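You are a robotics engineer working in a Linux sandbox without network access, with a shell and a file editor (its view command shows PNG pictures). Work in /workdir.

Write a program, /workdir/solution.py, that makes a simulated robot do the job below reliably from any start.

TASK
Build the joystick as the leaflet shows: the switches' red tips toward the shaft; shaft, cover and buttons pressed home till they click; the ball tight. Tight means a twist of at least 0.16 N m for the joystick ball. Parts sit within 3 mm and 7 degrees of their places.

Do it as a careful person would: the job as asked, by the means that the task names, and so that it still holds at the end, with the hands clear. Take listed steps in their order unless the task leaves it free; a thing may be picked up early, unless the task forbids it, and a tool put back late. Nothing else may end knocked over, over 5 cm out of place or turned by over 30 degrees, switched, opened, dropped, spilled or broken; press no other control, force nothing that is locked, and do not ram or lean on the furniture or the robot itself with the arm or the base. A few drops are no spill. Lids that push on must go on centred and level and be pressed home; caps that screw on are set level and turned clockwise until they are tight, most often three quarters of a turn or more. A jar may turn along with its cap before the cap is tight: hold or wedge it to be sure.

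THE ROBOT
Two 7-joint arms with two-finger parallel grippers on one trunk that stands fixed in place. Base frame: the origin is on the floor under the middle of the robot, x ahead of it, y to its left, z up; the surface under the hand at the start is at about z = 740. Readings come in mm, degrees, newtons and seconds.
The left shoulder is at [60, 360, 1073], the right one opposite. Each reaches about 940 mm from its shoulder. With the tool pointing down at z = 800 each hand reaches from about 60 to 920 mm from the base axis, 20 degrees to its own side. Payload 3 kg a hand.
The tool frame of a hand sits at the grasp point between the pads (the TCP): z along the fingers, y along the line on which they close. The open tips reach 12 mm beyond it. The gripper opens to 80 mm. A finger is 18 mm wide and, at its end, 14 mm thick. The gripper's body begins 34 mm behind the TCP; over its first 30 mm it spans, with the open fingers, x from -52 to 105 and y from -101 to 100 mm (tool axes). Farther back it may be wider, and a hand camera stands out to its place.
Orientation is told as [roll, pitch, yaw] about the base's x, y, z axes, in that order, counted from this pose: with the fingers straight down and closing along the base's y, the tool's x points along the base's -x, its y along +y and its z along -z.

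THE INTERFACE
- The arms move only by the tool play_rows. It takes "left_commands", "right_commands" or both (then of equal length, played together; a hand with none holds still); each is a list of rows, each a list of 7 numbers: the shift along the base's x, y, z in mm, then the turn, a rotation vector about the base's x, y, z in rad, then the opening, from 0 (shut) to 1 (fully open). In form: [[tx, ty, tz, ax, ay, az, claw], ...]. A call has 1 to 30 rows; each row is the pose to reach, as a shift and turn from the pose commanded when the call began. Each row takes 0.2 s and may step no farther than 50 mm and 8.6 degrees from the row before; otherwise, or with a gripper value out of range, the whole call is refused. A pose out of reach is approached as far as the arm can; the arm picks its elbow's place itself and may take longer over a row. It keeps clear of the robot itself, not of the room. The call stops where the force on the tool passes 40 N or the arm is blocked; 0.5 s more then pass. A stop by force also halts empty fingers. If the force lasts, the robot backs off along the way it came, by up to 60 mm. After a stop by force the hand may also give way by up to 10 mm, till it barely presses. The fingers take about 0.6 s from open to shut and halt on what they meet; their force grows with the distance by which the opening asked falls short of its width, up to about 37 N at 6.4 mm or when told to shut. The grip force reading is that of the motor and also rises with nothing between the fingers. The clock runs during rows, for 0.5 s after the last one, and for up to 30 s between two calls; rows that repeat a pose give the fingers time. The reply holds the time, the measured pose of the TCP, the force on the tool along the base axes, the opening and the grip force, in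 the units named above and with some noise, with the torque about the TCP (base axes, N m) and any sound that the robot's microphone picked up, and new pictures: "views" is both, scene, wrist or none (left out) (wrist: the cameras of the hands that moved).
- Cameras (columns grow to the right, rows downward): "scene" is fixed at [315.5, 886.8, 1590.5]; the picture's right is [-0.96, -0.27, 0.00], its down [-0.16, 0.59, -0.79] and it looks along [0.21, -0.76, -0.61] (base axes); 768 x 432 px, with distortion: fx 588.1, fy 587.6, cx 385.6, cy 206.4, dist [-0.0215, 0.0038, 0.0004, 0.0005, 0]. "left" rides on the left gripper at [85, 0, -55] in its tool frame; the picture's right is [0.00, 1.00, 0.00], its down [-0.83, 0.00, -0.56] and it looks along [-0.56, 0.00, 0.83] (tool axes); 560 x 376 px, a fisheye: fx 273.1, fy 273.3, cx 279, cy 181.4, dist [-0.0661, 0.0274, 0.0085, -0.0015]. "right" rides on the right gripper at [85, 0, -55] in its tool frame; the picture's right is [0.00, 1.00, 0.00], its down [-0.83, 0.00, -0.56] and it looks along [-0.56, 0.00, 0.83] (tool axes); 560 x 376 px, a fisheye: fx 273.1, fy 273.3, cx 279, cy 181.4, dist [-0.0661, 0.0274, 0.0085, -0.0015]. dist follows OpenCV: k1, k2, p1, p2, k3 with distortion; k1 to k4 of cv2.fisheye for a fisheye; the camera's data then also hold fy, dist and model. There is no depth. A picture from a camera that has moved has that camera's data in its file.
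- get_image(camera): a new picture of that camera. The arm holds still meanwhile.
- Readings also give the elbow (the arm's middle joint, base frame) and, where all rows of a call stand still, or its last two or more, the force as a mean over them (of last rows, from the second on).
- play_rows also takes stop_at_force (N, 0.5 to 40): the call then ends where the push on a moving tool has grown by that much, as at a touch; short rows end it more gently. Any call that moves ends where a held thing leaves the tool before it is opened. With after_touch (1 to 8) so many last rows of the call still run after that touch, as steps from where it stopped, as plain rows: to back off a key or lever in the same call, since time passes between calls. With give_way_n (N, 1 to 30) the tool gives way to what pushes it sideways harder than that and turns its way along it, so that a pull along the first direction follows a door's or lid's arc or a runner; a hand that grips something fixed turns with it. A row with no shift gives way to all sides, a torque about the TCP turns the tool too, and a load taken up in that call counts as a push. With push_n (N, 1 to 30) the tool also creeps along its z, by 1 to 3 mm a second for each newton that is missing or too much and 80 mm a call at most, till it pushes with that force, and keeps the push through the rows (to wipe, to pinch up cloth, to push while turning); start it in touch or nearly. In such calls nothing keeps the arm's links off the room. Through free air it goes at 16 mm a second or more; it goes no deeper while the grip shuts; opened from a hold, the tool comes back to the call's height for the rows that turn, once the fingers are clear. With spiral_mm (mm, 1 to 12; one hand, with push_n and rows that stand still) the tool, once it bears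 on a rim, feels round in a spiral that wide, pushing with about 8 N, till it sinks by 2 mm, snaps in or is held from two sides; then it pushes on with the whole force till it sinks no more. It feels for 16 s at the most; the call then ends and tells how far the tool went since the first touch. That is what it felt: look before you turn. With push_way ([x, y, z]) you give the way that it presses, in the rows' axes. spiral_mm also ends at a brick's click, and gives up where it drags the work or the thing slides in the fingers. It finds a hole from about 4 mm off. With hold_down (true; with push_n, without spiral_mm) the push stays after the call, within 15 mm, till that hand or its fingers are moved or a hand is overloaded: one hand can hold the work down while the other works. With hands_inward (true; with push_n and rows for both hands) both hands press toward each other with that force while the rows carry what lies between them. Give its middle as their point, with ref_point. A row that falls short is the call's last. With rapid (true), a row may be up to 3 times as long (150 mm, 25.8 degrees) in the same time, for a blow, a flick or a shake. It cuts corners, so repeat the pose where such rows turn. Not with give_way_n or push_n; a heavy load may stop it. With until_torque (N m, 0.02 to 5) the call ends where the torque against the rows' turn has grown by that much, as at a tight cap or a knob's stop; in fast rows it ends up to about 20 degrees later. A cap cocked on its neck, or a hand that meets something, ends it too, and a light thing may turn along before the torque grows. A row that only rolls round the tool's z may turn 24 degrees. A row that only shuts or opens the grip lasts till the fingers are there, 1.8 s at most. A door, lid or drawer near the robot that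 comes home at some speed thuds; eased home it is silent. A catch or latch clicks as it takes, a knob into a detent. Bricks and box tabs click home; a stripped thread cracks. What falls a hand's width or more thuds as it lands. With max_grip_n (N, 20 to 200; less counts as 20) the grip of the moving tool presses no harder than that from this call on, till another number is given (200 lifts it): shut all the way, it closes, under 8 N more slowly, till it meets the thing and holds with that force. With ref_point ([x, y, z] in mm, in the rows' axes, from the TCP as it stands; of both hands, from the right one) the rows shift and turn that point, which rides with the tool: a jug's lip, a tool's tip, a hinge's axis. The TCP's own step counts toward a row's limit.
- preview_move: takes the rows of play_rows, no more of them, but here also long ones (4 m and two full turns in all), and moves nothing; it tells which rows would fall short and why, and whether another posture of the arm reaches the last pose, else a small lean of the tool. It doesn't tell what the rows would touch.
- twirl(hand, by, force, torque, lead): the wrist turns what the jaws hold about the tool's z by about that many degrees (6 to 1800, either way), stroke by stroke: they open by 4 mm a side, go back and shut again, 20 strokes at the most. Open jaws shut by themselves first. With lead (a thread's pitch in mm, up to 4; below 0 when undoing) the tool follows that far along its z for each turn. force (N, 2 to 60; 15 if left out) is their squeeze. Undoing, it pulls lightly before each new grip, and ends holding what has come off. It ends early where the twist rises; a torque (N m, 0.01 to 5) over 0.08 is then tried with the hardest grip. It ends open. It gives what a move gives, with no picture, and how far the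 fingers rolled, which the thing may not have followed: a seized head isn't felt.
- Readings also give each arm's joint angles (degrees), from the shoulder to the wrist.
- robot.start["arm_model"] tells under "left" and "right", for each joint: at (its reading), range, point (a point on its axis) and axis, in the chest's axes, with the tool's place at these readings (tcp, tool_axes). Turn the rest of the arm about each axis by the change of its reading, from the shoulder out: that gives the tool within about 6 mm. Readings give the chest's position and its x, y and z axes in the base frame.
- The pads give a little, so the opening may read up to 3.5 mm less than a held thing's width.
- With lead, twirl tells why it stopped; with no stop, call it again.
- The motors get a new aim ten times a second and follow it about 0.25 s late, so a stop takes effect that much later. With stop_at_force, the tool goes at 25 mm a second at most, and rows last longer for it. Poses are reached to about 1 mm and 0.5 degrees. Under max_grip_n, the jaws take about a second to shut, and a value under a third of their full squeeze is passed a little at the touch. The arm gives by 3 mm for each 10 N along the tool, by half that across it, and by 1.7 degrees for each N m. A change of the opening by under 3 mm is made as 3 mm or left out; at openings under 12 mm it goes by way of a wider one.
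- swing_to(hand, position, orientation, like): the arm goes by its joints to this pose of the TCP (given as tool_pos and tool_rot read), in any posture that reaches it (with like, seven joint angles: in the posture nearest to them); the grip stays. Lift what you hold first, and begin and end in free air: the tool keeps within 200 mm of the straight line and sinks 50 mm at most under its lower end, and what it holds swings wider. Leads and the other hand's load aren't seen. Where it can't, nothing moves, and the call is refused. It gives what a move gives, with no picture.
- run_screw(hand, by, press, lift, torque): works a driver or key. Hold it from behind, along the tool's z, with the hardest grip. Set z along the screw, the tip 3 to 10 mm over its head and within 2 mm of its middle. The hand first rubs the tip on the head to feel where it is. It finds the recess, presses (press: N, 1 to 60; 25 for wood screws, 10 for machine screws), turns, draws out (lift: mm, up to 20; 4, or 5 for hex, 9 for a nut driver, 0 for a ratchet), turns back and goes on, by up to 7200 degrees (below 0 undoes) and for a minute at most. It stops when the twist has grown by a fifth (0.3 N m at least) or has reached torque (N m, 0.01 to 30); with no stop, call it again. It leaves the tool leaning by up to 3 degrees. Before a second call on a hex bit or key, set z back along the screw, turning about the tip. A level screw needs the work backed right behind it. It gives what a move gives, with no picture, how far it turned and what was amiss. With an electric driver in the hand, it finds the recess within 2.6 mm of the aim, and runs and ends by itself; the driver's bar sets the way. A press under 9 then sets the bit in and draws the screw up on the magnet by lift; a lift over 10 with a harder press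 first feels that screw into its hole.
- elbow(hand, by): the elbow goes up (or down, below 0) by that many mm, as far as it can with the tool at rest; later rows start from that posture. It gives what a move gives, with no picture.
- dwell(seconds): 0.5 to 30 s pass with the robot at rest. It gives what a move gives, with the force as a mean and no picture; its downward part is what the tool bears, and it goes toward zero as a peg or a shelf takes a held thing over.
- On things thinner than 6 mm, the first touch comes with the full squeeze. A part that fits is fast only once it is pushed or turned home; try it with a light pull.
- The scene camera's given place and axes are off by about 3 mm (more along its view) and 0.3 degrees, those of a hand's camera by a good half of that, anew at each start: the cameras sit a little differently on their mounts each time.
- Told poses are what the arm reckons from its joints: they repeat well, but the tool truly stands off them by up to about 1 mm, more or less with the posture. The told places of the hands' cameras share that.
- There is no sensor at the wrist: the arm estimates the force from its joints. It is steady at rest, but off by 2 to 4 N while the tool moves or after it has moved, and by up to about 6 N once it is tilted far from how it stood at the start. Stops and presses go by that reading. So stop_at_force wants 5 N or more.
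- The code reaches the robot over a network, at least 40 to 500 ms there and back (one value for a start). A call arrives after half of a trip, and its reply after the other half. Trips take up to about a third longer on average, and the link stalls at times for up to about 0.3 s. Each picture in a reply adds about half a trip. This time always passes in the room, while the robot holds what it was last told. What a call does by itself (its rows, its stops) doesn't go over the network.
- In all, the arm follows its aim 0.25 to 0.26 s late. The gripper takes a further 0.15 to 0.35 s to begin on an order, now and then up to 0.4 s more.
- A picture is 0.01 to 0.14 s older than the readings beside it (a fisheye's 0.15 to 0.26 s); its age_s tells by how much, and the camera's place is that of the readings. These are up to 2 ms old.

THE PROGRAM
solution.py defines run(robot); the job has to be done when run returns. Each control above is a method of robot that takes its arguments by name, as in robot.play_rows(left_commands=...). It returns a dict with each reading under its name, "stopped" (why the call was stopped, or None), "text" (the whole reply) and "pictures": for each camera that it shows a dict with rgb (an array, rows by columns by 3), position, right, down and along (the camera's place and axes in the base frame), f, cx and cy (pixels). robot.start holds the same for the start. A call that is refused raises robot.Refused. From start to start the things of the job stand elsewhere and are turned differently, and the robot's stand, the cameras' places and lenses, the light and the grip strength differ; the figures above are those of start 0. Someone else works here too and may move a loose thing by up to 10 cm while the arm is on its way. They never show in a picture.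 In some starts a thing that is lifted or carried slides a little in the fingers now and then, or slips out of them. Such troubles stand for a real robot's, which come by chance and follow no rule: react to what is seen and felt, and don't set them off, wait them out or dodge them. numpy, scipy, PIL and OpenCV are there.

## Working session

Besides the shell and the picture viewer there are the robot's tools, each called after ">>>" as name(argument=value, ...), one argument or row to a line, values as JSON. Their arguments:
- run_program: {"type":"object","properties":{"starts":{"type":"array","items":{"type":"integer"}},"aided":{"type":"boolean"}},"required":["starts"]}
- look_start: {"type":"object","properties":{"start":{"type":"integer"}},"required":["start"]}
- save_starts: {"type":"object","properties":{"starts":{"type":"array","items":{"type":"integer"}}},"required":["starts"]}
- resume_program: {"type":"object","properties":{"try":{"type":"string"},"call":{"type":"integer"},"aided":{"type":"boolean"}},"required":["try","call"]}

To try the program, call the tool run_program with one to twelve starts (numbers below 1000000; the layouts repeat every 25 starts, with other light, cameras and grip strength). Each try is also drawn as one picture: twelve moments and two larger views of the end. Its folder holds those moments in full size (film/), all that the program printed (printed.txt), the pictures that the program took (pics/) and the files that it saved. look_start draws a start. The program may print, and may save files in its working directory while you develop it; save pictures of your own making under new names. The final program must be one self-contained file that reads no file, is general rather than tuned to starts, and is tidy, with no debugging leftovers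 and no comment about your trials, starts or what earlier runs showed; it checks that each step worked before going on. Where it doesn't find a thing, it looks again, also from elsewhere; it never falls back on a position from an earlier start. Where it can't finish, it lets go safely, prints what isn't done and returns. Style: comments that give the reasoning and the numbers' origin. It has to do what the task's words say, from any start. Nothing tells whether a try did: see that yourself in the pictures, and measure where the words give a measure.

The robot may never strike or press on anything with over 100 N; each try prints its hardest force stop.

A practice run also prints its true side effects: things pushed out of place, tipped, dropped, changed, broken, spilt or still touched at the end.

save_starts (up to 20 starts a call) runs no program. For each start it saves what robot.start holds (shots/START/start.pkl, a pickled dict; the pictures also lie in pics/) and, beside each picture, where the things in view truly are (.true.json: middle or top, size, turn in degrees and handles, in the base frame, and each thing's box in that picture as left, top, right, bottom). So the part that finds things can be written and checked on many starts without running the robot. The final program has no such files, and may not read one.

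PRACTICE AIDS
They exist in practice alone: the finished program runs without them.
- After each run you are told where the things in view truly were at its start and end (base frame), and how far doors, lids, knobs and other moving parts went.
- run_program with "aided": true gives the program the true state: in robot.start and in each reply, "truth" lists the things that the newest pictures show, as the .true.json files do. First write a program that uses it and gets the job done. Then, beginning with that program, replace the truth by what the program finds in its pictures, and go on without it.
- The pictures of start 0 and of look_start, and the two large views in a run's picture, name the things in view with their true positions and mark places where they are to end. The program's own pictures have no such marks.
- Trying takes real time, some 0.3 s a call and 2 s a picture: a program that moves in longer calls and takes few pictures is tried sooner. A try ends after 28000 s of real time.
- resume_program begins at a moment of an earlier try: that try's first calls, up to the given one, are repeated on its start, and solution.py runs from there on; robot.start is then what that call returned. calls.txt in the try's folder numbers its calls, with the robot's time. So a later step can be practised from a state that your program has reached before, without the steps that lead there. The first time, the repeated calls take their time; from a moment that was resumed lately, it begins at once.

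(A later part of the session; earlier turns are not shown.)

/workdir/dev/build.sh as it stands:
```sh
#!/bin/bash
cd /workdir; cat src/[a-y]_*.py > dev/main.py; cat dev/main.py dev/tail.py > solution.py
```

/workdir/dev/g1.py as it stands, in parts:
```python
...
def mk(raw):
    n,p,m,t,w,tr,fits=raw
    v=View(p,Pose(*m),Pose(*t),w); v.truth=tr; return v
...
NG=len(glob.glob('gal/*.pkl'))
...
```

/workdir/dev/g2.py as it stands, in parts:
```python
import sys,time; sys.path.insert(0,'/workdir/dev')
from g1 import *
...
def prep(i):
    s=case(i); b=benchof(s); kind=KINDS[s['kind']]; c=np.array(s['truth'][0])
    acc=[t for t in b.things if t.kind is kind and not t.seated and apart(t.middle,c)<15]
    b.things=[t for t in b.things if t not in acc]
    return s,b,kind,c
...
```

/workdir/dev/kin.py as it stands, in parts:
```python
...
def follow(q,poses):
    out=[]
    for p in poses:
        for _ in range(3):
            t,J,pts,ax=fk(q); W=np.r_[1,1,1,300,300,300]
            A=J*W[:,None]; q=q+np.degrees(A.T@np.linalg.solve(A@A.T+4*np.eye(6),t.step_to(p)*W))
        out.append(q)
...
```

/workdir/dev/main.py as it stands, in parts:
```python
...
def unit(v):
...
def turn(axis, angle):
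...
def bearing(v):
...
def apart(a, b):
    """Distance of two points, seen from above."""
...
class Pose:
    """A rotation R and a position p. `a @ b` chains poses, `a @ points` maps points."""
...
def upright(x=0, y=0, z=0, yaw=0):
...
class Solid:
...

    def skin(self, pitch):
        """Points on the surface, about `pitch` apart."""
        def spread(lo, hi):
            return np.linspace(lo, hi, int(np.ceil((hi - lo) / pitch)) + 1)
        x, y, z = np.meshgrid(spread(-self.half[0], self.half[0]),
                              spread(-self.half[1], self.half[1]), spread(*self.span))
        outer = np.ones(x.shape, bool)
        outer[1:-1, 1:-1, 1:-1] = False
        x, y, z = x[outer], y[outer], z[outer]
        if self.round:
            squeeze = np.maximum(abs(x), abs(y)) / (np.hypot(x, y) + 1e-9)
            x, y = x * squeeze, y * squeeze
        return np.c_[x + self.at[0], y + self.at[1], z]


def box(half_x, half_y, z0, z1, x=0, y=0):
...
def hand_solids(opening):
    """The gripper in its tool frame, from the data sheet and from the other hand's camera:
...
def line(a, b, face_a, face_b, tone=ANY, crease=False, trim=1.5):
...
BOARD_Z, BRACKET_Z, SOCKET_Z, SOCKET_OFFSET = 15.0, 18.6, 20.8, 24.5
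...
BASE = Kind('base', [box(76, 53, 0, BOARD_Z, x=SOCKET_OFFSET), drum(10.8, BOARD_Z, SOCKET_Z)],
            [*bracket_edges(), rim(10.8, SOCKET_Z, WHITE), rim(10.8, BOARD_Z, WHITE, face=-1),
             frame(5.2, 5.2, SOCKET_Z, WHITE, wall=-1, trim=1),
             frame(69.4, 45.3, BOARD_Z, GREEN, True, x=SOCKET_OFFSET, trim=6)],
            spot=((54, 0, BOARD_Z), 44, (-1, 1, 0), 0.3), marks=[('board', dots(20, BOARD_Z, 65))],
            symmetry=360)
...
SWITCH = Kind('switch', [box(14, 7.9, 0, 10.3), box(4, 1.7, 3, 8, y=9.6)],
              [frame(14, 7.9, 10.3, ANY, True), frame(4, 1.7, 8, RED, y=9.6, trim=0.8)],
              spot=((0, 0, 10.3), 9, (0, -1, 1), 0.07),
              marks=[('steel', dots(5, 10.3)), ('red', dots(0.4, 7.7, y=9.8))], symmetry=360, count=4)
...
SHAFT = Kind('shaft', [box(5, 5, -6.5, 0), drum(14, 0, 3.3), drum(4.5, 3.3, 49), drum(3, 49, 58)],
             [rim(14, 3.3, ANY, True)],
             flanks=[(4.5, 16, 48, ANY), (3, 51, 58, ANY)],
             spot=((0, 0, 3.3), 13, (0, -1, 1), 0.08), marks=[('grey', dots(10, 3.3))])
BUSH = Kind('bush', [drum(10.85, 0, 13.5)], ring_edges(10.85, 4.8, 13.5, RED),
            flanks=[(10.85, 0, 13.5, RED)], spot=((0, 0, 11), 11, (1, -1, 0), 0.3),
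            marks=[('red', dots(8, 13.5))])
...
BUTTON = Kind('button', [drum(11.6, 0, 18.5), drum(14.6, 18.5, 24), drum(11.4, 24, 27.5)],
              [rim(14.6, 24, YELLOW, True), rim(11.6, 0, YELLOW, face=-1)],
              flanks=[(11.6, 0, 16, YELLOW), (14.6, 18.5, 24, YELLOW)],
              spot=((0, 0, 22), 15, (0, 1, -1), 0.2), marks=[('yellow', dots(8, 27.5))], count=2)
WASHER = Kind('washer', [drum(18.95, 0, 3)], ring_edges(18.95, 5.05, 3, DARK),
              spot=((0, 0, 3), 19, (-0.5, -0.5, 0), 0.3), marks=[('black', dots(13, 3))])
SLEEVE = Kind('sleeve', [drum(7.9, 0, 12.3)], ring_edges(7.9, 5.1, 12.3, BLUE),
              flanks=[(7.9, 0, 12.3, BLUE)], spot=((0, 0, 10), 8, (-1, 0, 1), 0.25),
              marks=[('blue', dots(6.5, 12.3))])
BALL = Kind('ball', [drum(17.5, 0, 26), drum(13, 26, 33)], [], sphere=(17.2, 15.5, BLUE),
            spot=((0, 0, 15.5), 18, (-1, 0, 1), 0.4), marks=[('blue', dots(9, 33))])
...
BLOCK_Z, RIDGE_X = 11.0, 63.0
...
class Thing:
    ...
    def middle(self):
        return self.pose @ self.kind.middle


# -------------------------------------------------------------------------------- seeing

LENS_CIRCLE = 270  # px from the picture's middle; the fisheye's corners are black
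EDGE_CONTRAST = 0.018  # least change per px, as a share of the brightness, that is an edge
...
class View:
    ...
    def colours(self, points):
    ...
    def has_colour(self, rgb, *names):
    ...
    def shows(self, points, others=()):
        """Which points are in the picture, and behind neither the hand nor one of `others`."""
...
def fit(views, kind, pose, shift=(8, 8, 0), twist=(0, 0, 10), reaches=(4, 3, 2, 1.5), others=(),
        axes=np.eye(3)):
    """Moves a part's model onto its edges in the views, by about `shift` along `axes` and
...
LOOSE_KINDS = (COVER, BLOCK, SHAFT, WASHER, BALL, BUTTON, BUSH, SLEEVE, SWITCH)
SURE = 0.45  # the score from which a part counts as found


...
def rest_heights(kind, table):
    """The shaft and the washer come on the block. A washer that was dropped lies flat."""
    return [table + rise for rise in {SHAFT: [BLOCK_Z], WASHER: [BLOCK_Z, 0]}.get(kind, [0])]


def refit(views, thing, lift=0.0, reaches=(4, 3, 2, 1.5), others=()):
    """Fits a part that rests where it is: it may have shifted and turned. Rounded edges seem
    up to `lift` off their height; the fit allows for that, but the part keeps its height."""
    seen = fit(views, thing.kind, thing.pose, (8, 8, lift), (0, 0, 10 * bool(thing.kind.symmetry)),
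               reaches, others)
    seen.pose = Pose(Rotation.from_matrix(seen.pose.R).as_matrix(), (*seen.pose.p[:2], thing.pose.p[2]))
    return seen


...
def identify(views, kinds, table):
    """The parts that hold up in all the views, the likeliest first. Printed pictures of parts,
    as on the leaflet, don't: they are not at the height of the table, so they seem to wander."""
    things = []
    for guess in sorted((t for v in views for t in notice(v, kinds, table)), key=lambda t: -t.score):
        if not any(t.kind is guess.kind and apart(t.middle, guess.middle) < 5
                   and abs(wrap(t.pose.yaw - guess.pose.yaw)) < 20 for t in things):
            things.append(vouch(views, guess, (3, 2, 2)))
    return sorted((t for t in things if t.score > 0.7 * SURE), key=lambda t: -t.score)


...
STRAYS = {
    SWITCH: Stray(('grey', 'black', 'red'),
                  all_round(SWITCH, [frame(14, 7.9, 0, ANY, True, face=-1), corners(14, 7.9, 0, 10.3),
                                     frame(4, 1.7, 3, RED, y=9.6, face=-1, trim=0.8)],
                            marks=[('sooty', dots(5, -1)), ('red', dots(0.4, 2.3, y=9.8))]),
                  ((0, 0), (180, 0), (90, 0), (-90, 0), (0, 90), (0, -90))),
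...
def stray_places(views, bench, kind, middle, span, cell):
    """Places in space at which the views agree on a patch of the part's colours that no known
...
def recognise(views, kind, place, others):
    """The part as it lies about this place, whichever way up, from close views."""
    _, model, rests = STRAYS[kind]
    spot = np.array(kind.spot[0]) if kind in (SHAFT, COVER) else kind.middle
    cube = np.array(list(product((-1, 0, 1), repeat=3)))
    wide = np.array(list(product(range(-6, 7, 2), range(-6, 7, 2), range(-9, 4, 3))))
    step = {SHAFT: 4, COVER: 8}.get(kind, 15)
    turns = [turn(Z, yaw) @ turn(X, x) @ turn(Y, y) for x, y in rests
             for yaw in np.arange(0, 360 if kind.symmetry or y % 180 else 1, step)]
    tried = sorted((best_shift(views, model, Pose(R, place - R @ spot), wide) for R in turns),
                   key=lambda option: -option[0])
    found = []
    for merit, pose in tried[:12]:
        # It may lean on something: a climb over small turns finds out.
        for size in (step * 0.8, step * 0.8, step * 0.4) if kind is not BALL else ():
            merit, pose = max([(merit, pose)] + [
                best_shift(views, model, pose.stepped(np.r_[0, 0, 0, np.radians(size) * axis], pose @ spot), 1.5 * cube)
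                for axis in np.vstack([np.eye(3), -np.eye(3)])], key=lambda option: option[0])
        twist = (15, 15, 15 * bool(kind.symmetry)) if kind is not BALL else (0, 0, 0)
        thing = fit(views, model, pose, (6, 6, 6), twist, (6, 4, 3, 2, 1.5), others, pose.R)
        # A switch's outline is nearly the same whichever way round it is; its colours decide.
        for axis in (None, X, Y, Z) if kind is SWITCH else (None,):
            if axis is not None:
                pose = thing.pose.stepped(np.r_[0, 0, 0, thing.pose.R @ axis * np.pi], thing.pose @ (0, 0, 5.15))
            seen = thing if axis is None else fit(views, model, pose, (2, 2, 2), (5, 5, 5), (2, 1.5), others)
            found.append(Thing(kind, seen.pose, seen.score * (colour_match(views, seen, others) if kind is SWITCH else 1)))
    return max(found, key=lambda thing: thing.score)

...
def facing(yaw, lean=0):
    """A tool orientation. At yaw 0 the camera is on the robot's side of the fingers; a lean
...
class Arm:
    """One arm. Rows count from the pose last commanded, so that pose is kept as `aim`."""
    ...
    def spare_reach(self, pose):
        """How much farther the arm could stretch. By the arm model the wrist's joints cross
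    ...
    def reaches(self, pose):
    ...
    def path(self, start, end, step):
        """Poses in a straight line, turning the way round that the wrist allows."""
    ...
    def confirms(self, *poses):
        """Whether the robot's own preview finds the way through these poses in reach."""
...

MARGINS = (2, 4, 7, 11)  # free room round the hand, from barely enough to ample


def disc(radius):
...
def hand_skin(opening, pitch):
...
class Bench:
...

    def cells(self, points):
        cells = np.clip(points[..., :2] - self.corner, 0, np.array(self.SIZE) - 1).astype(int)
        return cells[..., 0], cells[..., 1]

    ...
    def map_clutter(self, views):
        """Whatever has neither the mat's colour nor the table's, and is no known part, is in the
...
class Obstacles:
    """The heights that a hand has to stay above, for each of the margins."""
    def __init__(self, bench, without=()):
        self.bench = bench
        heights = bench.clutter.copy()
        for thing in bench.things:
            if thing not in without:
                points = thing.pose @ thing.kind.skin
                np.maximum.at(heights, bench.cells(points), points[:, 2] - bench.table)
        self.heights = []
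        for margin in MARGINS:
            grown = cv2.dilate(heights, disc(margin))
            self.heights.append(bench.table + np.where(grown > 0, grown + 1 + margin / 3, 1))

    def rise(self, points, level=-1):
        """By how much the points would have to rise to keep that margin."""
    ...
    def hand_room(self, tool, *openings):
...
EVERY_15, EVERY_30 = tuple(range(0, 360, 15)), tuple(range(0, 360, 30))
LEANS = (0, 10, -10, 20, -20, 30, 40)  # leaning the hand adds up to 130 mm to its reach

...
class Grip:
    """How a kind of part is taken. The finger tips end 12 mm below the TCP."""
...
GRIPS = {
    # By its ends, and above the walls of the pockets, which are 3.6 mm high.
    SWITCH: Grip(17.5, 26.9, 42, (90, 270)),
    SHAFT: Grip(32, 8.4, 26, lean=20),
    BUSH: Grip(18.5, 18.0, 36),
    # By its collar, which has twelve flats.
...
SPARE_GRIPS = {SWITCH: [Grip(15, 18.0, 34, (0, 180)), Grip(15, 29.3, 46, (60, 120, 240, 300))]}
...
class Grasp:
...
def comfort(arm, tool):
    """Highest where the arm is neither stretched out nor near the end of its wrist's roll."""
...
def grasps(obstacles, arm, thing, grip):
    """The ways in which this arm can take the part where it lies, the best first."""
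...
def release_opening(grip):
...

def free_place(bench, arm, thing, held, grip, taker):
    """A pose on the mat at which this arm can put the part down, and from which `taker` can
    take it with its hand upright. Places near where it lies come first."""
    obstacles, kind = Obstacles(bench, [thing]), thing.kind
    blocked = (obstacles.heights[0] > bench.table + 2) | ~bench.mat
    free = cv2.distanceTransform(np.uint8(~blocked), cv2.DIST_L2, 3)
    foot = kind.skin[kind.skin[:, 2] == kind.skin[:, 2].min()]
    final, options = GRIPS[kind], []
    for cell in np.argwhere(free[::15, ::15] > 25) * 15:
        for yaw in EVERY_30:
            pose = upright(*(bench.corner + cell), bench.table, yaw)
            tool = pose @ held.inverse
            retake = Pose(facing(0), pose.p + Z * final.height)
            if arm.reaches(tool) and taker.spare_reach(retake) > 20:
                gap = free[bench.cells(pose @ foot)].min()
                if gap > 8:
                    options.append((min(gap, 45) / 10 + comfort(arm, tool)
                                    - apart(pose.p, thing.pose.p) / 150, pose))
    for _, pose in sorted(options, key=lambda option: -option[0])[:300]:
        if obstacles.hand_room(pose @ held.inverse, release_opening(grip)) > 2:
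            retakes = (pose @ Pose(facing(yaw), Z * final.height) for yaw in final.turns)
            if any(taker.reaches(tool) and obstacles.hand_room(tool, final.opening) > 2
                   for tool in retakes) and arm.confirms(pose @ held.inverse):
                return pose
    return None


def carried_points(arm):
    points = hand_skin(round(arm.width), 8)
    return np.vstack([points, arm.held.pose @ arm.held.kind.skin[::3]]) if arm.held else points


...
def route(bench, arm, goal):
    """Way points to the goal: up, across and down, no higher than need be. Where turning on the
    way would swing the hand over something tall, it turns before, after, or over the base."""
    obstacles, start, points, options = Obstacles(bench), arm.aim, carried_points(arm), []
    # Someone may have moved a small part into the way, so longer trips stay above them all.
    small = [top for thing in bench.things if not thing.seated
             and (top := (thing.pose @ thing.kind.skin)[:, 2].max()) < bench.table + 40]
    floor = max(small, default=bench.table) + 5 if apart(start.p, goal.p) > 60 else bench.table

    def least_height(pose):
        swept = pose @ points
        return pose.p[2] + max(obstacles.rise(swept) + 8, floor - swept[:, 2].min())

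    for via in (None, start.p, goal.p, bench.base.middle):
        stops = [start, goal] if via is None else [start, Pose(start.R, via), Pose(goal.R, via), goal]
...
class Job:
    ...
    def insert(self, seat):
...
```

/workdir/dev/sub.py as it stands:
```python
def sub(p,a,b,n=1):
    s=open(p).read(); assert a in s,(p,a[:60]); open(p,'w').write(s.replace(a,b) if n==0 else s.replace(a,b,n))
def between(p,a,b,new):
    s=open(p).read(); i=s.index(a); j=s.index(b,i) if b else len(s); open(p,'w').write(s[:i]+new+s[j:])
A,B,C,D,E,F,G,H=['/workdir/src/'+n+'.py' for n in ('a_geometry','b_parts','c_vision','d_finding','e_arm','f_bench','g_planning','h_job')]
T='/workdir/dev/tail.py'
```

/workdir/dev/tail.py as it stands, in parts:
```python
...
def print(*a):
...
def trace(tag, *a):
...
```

```bash
cd /workdir && cat > /tmp/e.py <<'EOF'
import sys; sys.path.insert(0,'/workdir/dev')
from sub import *
S='/workdir/src/d_strays.py'
# geometry / parts
sub(A,"    def skin(self, pitch):","""    def holds(self, points):
        \"\"\"Which of the points lie in the solid's box.\"\"\"
        return (np.all(abs(points[:, :2] - self.at) < self.half, 1)
                & (points[:, 2] > self.span[0]) & (points[:, 2] < self.span[1]))

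    def skin(self, pitch):""")
sub(B,"""        return self.pose @ self.kind.middle
""","""        return self.pose @ self.kind.middle

    @property
    def top(self):
        return (self.pose @ self.kind.skin)[:, 2].max()
""")
sub(D,'''    """The shaft and the washer come on the block. A washer that was dropped lies flat."""
    return [table + rise for rise in {SHAFT: [BLOCK_Z], WASHER: [BLOCK_Z, 0]}.get(kind, [0])]''',
'''    """A part stands on the table. The shaft and the washer come on the block, though."""
    return [table - kind.skin[:, 2].min()] + [table + BLOCK_Z] * (kind in (SHAFT, WASHER))''')
sub(D,"""    seen = fit(views, thing.kind, thing.pose, (8, 8, lift), (0, 0, 10 * bool(thing.kind.symmetry)),
               reaches, others)
    seen.pose = Pose(Rotation.from_matrix(seen.pose.R).as_matrix(), (*seen.pose.p[:2], thing.pose.p[2]))
    return seen""","""    fallen = thing.pose.tilt > FALLEN and thing.kind is not BALL
    seen = fit(views, STRAYS[thing.kind].model if fallen else thing.kind, thing.pose, (8, 8, lift),
               (0, 0, 10 * bool(thing.kind.symmetry or fallen)), reaches, others)
    R = Rotation.from_matrix(seen.pose.R).as_matrix()
    return Thing(thing.kind, Pose(R, (*seen.pose.p[:2], thing.pose.p[2])), seen.score)""")
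sub(D,"SURE = 0.45  # the score from which a part counts as found","SURE = 0.45  # the score from which a part counts as found\nFALLEN = 35  # up to this tilt, a part can be taken as if it stood")
sub(D,"apart(t.middle, guess.middle) < 5\n","np.linalg.norm(t.middle - guess.middle) < 4\n")
open(S,'a').write('''

def ball_axis(views, middle):
    """The ball's axis, from its dark hole toward its middle, or None if the hole doesn't show."""
    n = np.arange(4000)  # directions 3 degrees apart, on a golden spiral
    z, a = 1 - (2 * n + 1) / len(n), n * np.pi * (3 - np.sqrt(5))
    out = np.c_[np.sqrt(1 - z ** 2) * np.cos(a), np.sqrt(1 - z ** 2) * np.sin(a), z]
    u = unit(np.cross(out, (0.6, 0.8, 0.01)))
    a = np.radians(np.arange(0, 360, 30))[:, None]
    circle = u[:, None] * np.cos(a) + np.cross(out, u)[:, None] * np.sin(a)
    mouth = middle + BALL.sphere[1] * out
    darkness = np.zeros(len(n))
    for view in views:
        inner, outer = (view.colours(mouth[:, None] + r * circle) for r in (2, 5.5))
        contrast = (np.percentile(np.log(outer[..., 2] + 8), 25, axis=1)
                    - np.log(inner[..., 2] + 8).mean(1))
        seen = ((np.sum(out * unit(view.pose.p - mouth), 1) > 0.3) & view.shows(mouth)
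                & (view.has_colour(outer, 'blue').mean(1) > 0.7))
        darkness = np.maximum(darkness, contrast * seen)
    trace('note', 'hole %.2f' % darkness.max())
    if darkness.max() < 0.3:
        return None
    near = (out @ out[darkness.argmax()] > 0.95) & (darkness > 0.5 * darkness.max())
    return -unit(darkness[near] @ out[near])


def ball_pose(middle, axis):
    R = turn(unit(np.cross(Z, axis) + 1e-9), np.degrees(np.arccos(axis[2])))
    return Pose(R, middle - axis * BALL.sphere[1])
''')
# obstacles: pockets
sub(F,"""                np.maximum.at(heights, bench.cells(points), points[:, 2] - bench.table)
""","""                np.maximum.at(heights, bench.cells(points), points[:, 2] - bench.table)
        np.maximum.at(heights, bench.cells(bench.base.pose @ POCKETS), BRACKET_Z)
""")
sub(F,"MARGINS = (2, 4, 7, 11)  # free room round the hand, from barely enough to ample\n","""MARGINS = (2, 4, 7, 11)  # free room round the hand, from barely enough to ample
POCKETS = np.vstack([box(37.7, 16.6, 0, 1).skin(3), box(16.6, 37.7, 0, 1).skin(3)])  # on the base
""")
# planning
sub(G,"""    found = []
    for lean in LEANS:
        tips = 12 * np.cos(np.radians(lean)) + 9.5 * abs(np.sin(np.radians(lean)))
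        for yaw in grip.turns:
            hand = Pose(facing(yaw, lean), Z * max(grip.height, grip.floor + tips))
""","""    found = []
    flat = thing.kind is WASHER and not obstacles.bench.on_block(thing)
    for lean in (0,) if flat else LEANS:
        tips = 12 * np.cos(np.radians(lean)) + 9.5 * abs(np.sin(np.radians(lean)))
        for yaw in grip.turns:
            hand = Pose(facing(yaw, lean), Z * max(grip.height, tips + (FLAT_GAP if flat else grip.floor)))
""")
sub(G,"LEANS = (0,","FLAT_GAP = 3.5  # a washer that lies flat is approached to within this, and the rest is felt\nLEANS = (0,")
sub(F,"    def cells(self, points):","""    def on_block(self, thing):
        return (thing.kind in (SHAFT, WASHER) and thing.pose.tilt < 1
                and abs(thing.pose.p[2] - self.table - BLOCK_Z) < 0.5)

    def cells(self, points):""")
between(G,"def free_place(","def carried_points",'''def set_down_height(kind, held, R):
    """For a held part with this orientation: how far its origin is above the table when it or
    the hand comes down there, and how far it then has to fall."""
    part = (kind.skin @ R.T)[:, 2].min()
    hand = ((Pose(R) @ held.inverse) @ hand_skin(40, 8))[:, 2].min() - 1.5
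    return -min(part, hand), max(part - hand, 0)


def free_place(bench, arm, thing, held, grip, taker, R=np.eye(3), retakes=None):
    """A pose on the mat at which this arm can put the part down, upright or with the orientation
    R, and from which `taker` can take it by one of the `retakes`: by default, its usual grips.
    Places near where it lies come first."""
    obstacles, kind, options = Obstacles(bench, [thing]), thing.kind, []
    blocked = (obstacles.heights[0] > bench.table + 2) | ~bench.mat
    free = cv2.distanceTransform(np.uint8(~blocked), cv2.DIST_L2, 3)
    rest = Pose(R, Z * set_down_height(kind, held, R)[0])
    hand, outline = rest @ held.inverse, rest @ kind.skin[::len(kind.skin) // 150 + 1]
    final = GRIPS[kind]
    retakes = retakes or [Pose(facing(yaw), rest.p + Z * max(final.height, 14)) for yaw in final.turns]
    for cell in np.argwhere(free[::15, ::15] > 25) * 15:
        for yaw in EVERY_30:
            place = upright(*(bench.corner + cell), bench.table, yaw)
            tool = place @ hand
            # Leaning far toward or away from the shoulder would bring the wrist down on the table.
            low_wrist = hand.tilt < 125 and abs(tool.R[:2, 2] @ unit((tool.p - arm.shoulder)[:2])) > 0.4
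            if arm.reaches(tool) and taker.spare_reach(place @ retakes[0]) > 20 and not low_wrist:
                gap = free[bench.cells(place @ outline)].min()
                if gap > 8:
                    options.append((min(gap, 45) / 10 + comfort(arm, tool)
                                    - apart(place.p, thing.pose.p) / 150, place))
    for _, place in sorted(options, key=lambda option: -option[0])[:600]:
        if (obstacles.hand_room(place @ hand, release_opening(grip)) > 2
                and any(taker.reaches(place @ retake)
                        and obstacles.hand_room(place @ retake, final.opening) > 2 for retake in retakes)
                and arm.confirms(place @ hand)):
            return place @ rest
    return None


# How a fallen part is pinched: the height along its axis, and the tilt from which it comes back
# upright by itself (two thirds of the angle at which its middle is over the edge of its foot).
PINCHES = {SWITCH: (5.15, 38), SHAFT: (40, 3), BUSH: (6.75, 38), BUTTON: (21.2, 27),
           WASHER: (1.5, 50), SLEEVE: (6.15, 35), BALL: (15.5, 3)}
BACK_LEAN = -25  # the camera then just clears the table


def pinch_grasps(obstacles, arm, thing):
    """Grasps of a fallen part in which the fingers close along a level line."""
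    kind, R = thing.kind, thing.pose.R
    if kind is SWITCH:
        lines = [(bearing(axis), width) for axis, width in zip(R.T, (26.9, 18, 9.3)) if abs(axis[2]) < 0.45]
    else:
        turns = EVERY_30[:6] if thing.pose.tilt > 172 else [bearing(R[:, 2]) + 90]
        lines = [(angle, GRIPS[kind].width) for angle in turns]
    point = thing.pose @ (0, 0, PINCHES[kind][0])
    for (angle, width), side, lean in product(lines, (-90, 90), (BACK_LEAN, -20, -10, 0, 15, 30, 45)):
        grip = Grip(0, width, width + 14)
        tool = Pose(facing(angle + side, lean), point + Z * 3)
        skin = np.vstack([hand_skin(grip.opening, 3), hand_skin(width, 3)])
        tool += Z * max(0, obstacles.rise(tool @ skin, 0) + 0.3)
        across, _, along = tool.inverse @ point
        inside = (tool.inverse @ thing.pose) @ kind.skin
        # The pads have to reach past the middle of a round part; a flat face can be held higher.
        if (along < (13 if kind is SWITCH else 10.5) and abs(across) < 9 and arm.reaches(tool)
                and not any(solid.holds(inside).any() for solid in hand_solids(grip.opening))):
            yield Grasp(arm, thing, grip, thing.pose.inverse @ tool, abs(lean),
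                        np.sqrt(obstacles.hand_room(tool, grip.opening)) - along / 5)


def righting_plans(bench, arm, thing):
    """Ways to set a fallen part down nearer to upright, by leaning the hand over between taking
    it and letting go: the grasp, the part's new orientation, and the grasp that has to follow.
    Where no way gains enough, the part is only moved to where there is room for that."""
    kind, plans = thing.kind, []

    def tilt(R):
        angle = Pose(R).tilt
        return min(angle, 180 - angle) if kind in (BUSH, WASHER, SLEEVE) else angle

    for grasp in pinch_grasps(Obstacles(bench, [thing]), arm, thing):
        held = grasp.hand.inverse
        turned = [facing(0, lean) @ held.R for lean in range(-50, 82, 2)]
        options = [R for R in turned if set_down_height(kind, held, R)[1] < (0.1 if kind is SHAFT else 5)]
        # A switch does not topple over its tip.
        R = min(options, key=lambda R: tilt(R) - 40 * (kind is SWITCH and tilt(R) > 90) * R[2, 1])
        if tilt(R) < PINCHES[kind][1]:
            plans.append((20 - tilt(R) / 10 + grasp.merit, grasp, R, None))
            continue
        gain = tilt(thing.pose.R) - tilt(R)
        if gain < 64 or kind is SHAFT:  # a switch topples at 57 degrees
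            gain, R = 0, min(options, key=lambda R: np.linalg.norm(R[2] - thing.pose.R[2]))
        onward = tilt(turn(Y, 5) @ R) < tilt(turn(Y, -5) @ R)
        point = R @ (0, 0, PINCHES[kind][0])
        retake = Pose(facing(0 if onward else 180, BACK_LEAN), (*point[:2], 17))
        plans.append((gain / 5 + grasp.merit, grasp, R, [retake]))
    return [plan[1:] for plan in sorted(plans, key=lambda plan: -plan[0])]


''')
sub(G,"""    small = [top for thing in bench.things if not thing.seated
             and (top := (thing.pose @ thing.kind.skin)[:, 2].max()) < bench.table + 40]""","""    small = [thing.top for thing in bench.things if not thing.seated and thing.top < bench.table + 40]""")
EOF
python /tmp/e.py; dev/build.sh; cat > dev/g6.py <<'EOF'
import sys,time; sys.path.insert(0,'/workdir/dev')
from g1 import *
from g2 import prep
import main
main.trace=lambda *a: print('   ',*a)
class R: start={**{s+'_tool_rot':[0,0,0] for s in('left','right')},**{s+'_tool_pos':[500,0,1000] for s in('left','right')},'left_width':80,'right_width':80,'text':''}
Arm.confirms=lambda s,*p: True
right,left=Arm(R,'right'),Arm(R,'left')
for i in (map(int,sys.argv[1:]) if len(sys.argv)>1 else range(NG)):
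    s,b,kind,c=prep(i); t0=time.time()
    survey=[mk(r) for r in s['survey']]
    P=stray_places(survey,b,kind,s['at'],300,4)
    d=np.linalg.norm(P-c,axis=1); rank=int(np.argmax(d<40))
    close=[mk(r) for r in s['close']]
    Q=stray_places(close,b,kind,P[rank],20,1.5)
    others=[t for t in b.things if t.kind is not BASE and apart(t.middle,Q[0])<120]
    t=recognise(close,kind,Q[0],others)
    if kind is BALL:
        mid=t.pose@(0,0,15.5); ax=ball_axis(close,mid)
        if ax is not None: t.pose=ball_pose(mid,ax)
    b.things.append(t); b.map_clutter(survey)
    print(i,s['kind'],'tilt %.0f'%t.pose.tilt,'table %.1f low %.1f'%(b.table,(t.pose@kind.skin)[:,2].min()-b.table),end=' ')
    if t.pose.tilt<FALLEN:
        g=[(a.side,gr.width,len(grasps(Obstacles(b,[t]),a,t,gr))) for gr in (GRIPS[kind],*SPARE_GRIPS.get(kind,[])) for a in (right,)]
        print(g); continue
    for arm in (right,left):
        plans=righting_plans(b,arm,t); print(arm.side,len(plans),end=' ')
        for k,(g,Rr,re) in enumerate(plans[:4]):
            pl=free_place(b,arm,t,g.hand.inverse,g.grip,right,Rr,re)
            if pl:
                tool=pl@g.hand; print('plan',k,'w',g.grip.width,'lean',g.lean,'-> tilt %.0f'%pl.tilt,'hand %.0f'%(180-tool.tilt),tool.p.round(),'fall %.1f'%set_down_height(kind,g.hand.inverse,Rr)[1],'more' if re else 'done',end=' '); break
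        else: continue
        break
    print('%.0fs'%(time.time()-t0),flush=True)
EOF
export OMP_NUM_THREADS=1 OPENBLAS_NUM_THREADS=1; python dev/g6.py $(seq 0 17) > /tmp/a.txt 2>&1 & python dev/g6.py $(seq 18 36) > /tmp/b.txt 2>&1; wait; cat /tmp/a.txt /tmp/b.txt
```

```text
0 button tilt 0 table 740.9 low 44.4 [('right', 27.4, 82)]
1 button tilt 80 table 740.9 low 0.6 right 10 plan 0 w 27.4 lean 0 -> tilt 18 hand 62 [ 531. -153.  770.] fall 4.2 done 3s
2 washer tilt 1 table 740.9 low 43.8 [('right', 35.2, 13)]
3 sleeve tilt 17 table 740.9 low 44.2 [('right', 14.0, 0)]
    note hole 1.55
4 ball tilt 122 table 740.9 low -2.6 right 0 left 0 2s
5 switch tilt 1 table 739.8 low 0.7 [('right', 26.9, 6), ('right', 18.0, 0), ('right', 29.3, 0)]
6 switch tilt 1 table 739.8 low 1.0 [('right', 26.9, 0), ('right', 18.0, 0), ('right', 29.3, 11)]
7 shaft tilt 0 table 739.8 low 15.1 [('right', 8.4, 142)]
8 switch tilt 1 table 740.5 low 1.1 [('right', 26.9, 0), ('right', 18.0, 0), ('right', 29.3, 0)]
9 switch tilt 21 table 740.5 low 16.1 [('right', 26.9, 0), ('right', 18.0, 0), ('right', 29.3, 0)]
10 switch tilt 0 table 740.5 low 0.9 [('right', 26.9, 0), ('right', 18.0, 0), ('right', 29.3, 0)]
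11 shaft tilt 102 table 740.5 low 0.2 right 0 left 0 5s
12 switch tilt 2 table 740.8 low 0.4 [('right', 26.9, 12), ('right', 18.0, 6), ('right', 29.3, 24)]
13 switch tilt 1 table 740.8 low 16.0 [('right', 26.9, 0), ('right', 18.0, 14), ('right', 29.3, 0)]
14 shaft tilt 119 table 740.8 low -0.7 right 0 left 0 5s
15 switch tilt 177 table 740.0 low 0.1 right 17 plan 0 w 18 lean 25 -> tilt 100 hand 54 [ 510. -155.  760.] fall 3.4 more 3s
16 switch tilt 177 table 740.0 low -0.3 right 17 plan 0 w 26.9 lean 20 -> tilt 105 hand 52 [ 523. -336.  758.] fall 2.9 more 3s
17 switch tilt 1 table 740.0 low 15.5 [('right', 26.9, 12), ('right', 18.0, 14), ('right', 29.3, 12)]
18 shaft tilt 103 table 740.0 low -0.8 right 13 plan 0 w 8.4 lean 25 -> tilt 2 hand 76 [ 525. -346.  785.] fall 0.0 done 5s
19 bush tilt 2 table 740.4 low -0.2 [('right', 18.0, 93)]
20 cover tilt 14 table 740.4 low -0.1 [('right', 38.6, 66)]
21 bush tilt 90 table 740.1 low 0.2 right 6 plan 0 w 18.0 lean 20 -> tilt 20 hand 50 [ 542. -255.  757.] fall 4.8 done 3s
22 cover tilt 27 table 740.1 low 0.7 [('right', 38.6, 59)]
23 bush tilt 1 table 740.1 low -0.2 [('right', 18.0, 0)]
24 cover tilt 10 table 740.1 low 0.3 [('right', 38.6, 63)]
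25 switch tilt 177 table 741.3 low 0.5 right 23 plan 0 w 18 lean 25 -> tilt 101 hand 54 [ 558. -161.  761.] fall 3.4 more 4s
26 switch tilt 1 table 741.3 low 15.8 [('right', 26.9, 7), ('right', 18.0, 0), ('right', 29.3, 15)]
27 switch tilt 1 table 741.3 low 0.7 [('right', 26.9, 0), ('right', 18.0, 0), ('right', 29.3, 4)]
28 shaft tilt 102 table 741.3 low 0.4 right 3 plan 0 w 8.4 lean 0 -> tilt 98 hand 4 [ 715. -304.  756.] fall 0.0 more 5s
29 switch tilt 165 table 740.2 low 16.0 right 9 plan 0 w 26.9 lean 25 -> tilt 88 hand 52 [ 608. -133.  758.] fall 4.3 more 4s
30 switch tilt 0 table 740.2 low 16.1 [('right', 26.9, 6), ('right', 18.0, 10), ('right', 29.3, 17)]
31 switch tilt 1 table 740.2 low 0.7 [('right', 26.9, 0), ('right', 18.0, 9), ('right', 29.3, 7)]
32 shaft tilt 103 table 740.2 low 14.0 right 6 plan 0 w 8.4 lean 25 -> tilt 2 hand 76 [ 606. -143.  785.] fall 0.0 done 5s
33 button tilt 1 table 740.9 low 0.0 [('right', 27.4, 98)]
34 washer tilt 1 table 740.9 low 43.9 [('right', 35.2, 21)]
35 sleeve tilt 1 table 740.9 low 44.0 [('right', 14.0, 45)]
    note hole 0.06
36 ball tilt 0 table 740.9 low 44.6 [('right', 33.3, 61)]
```

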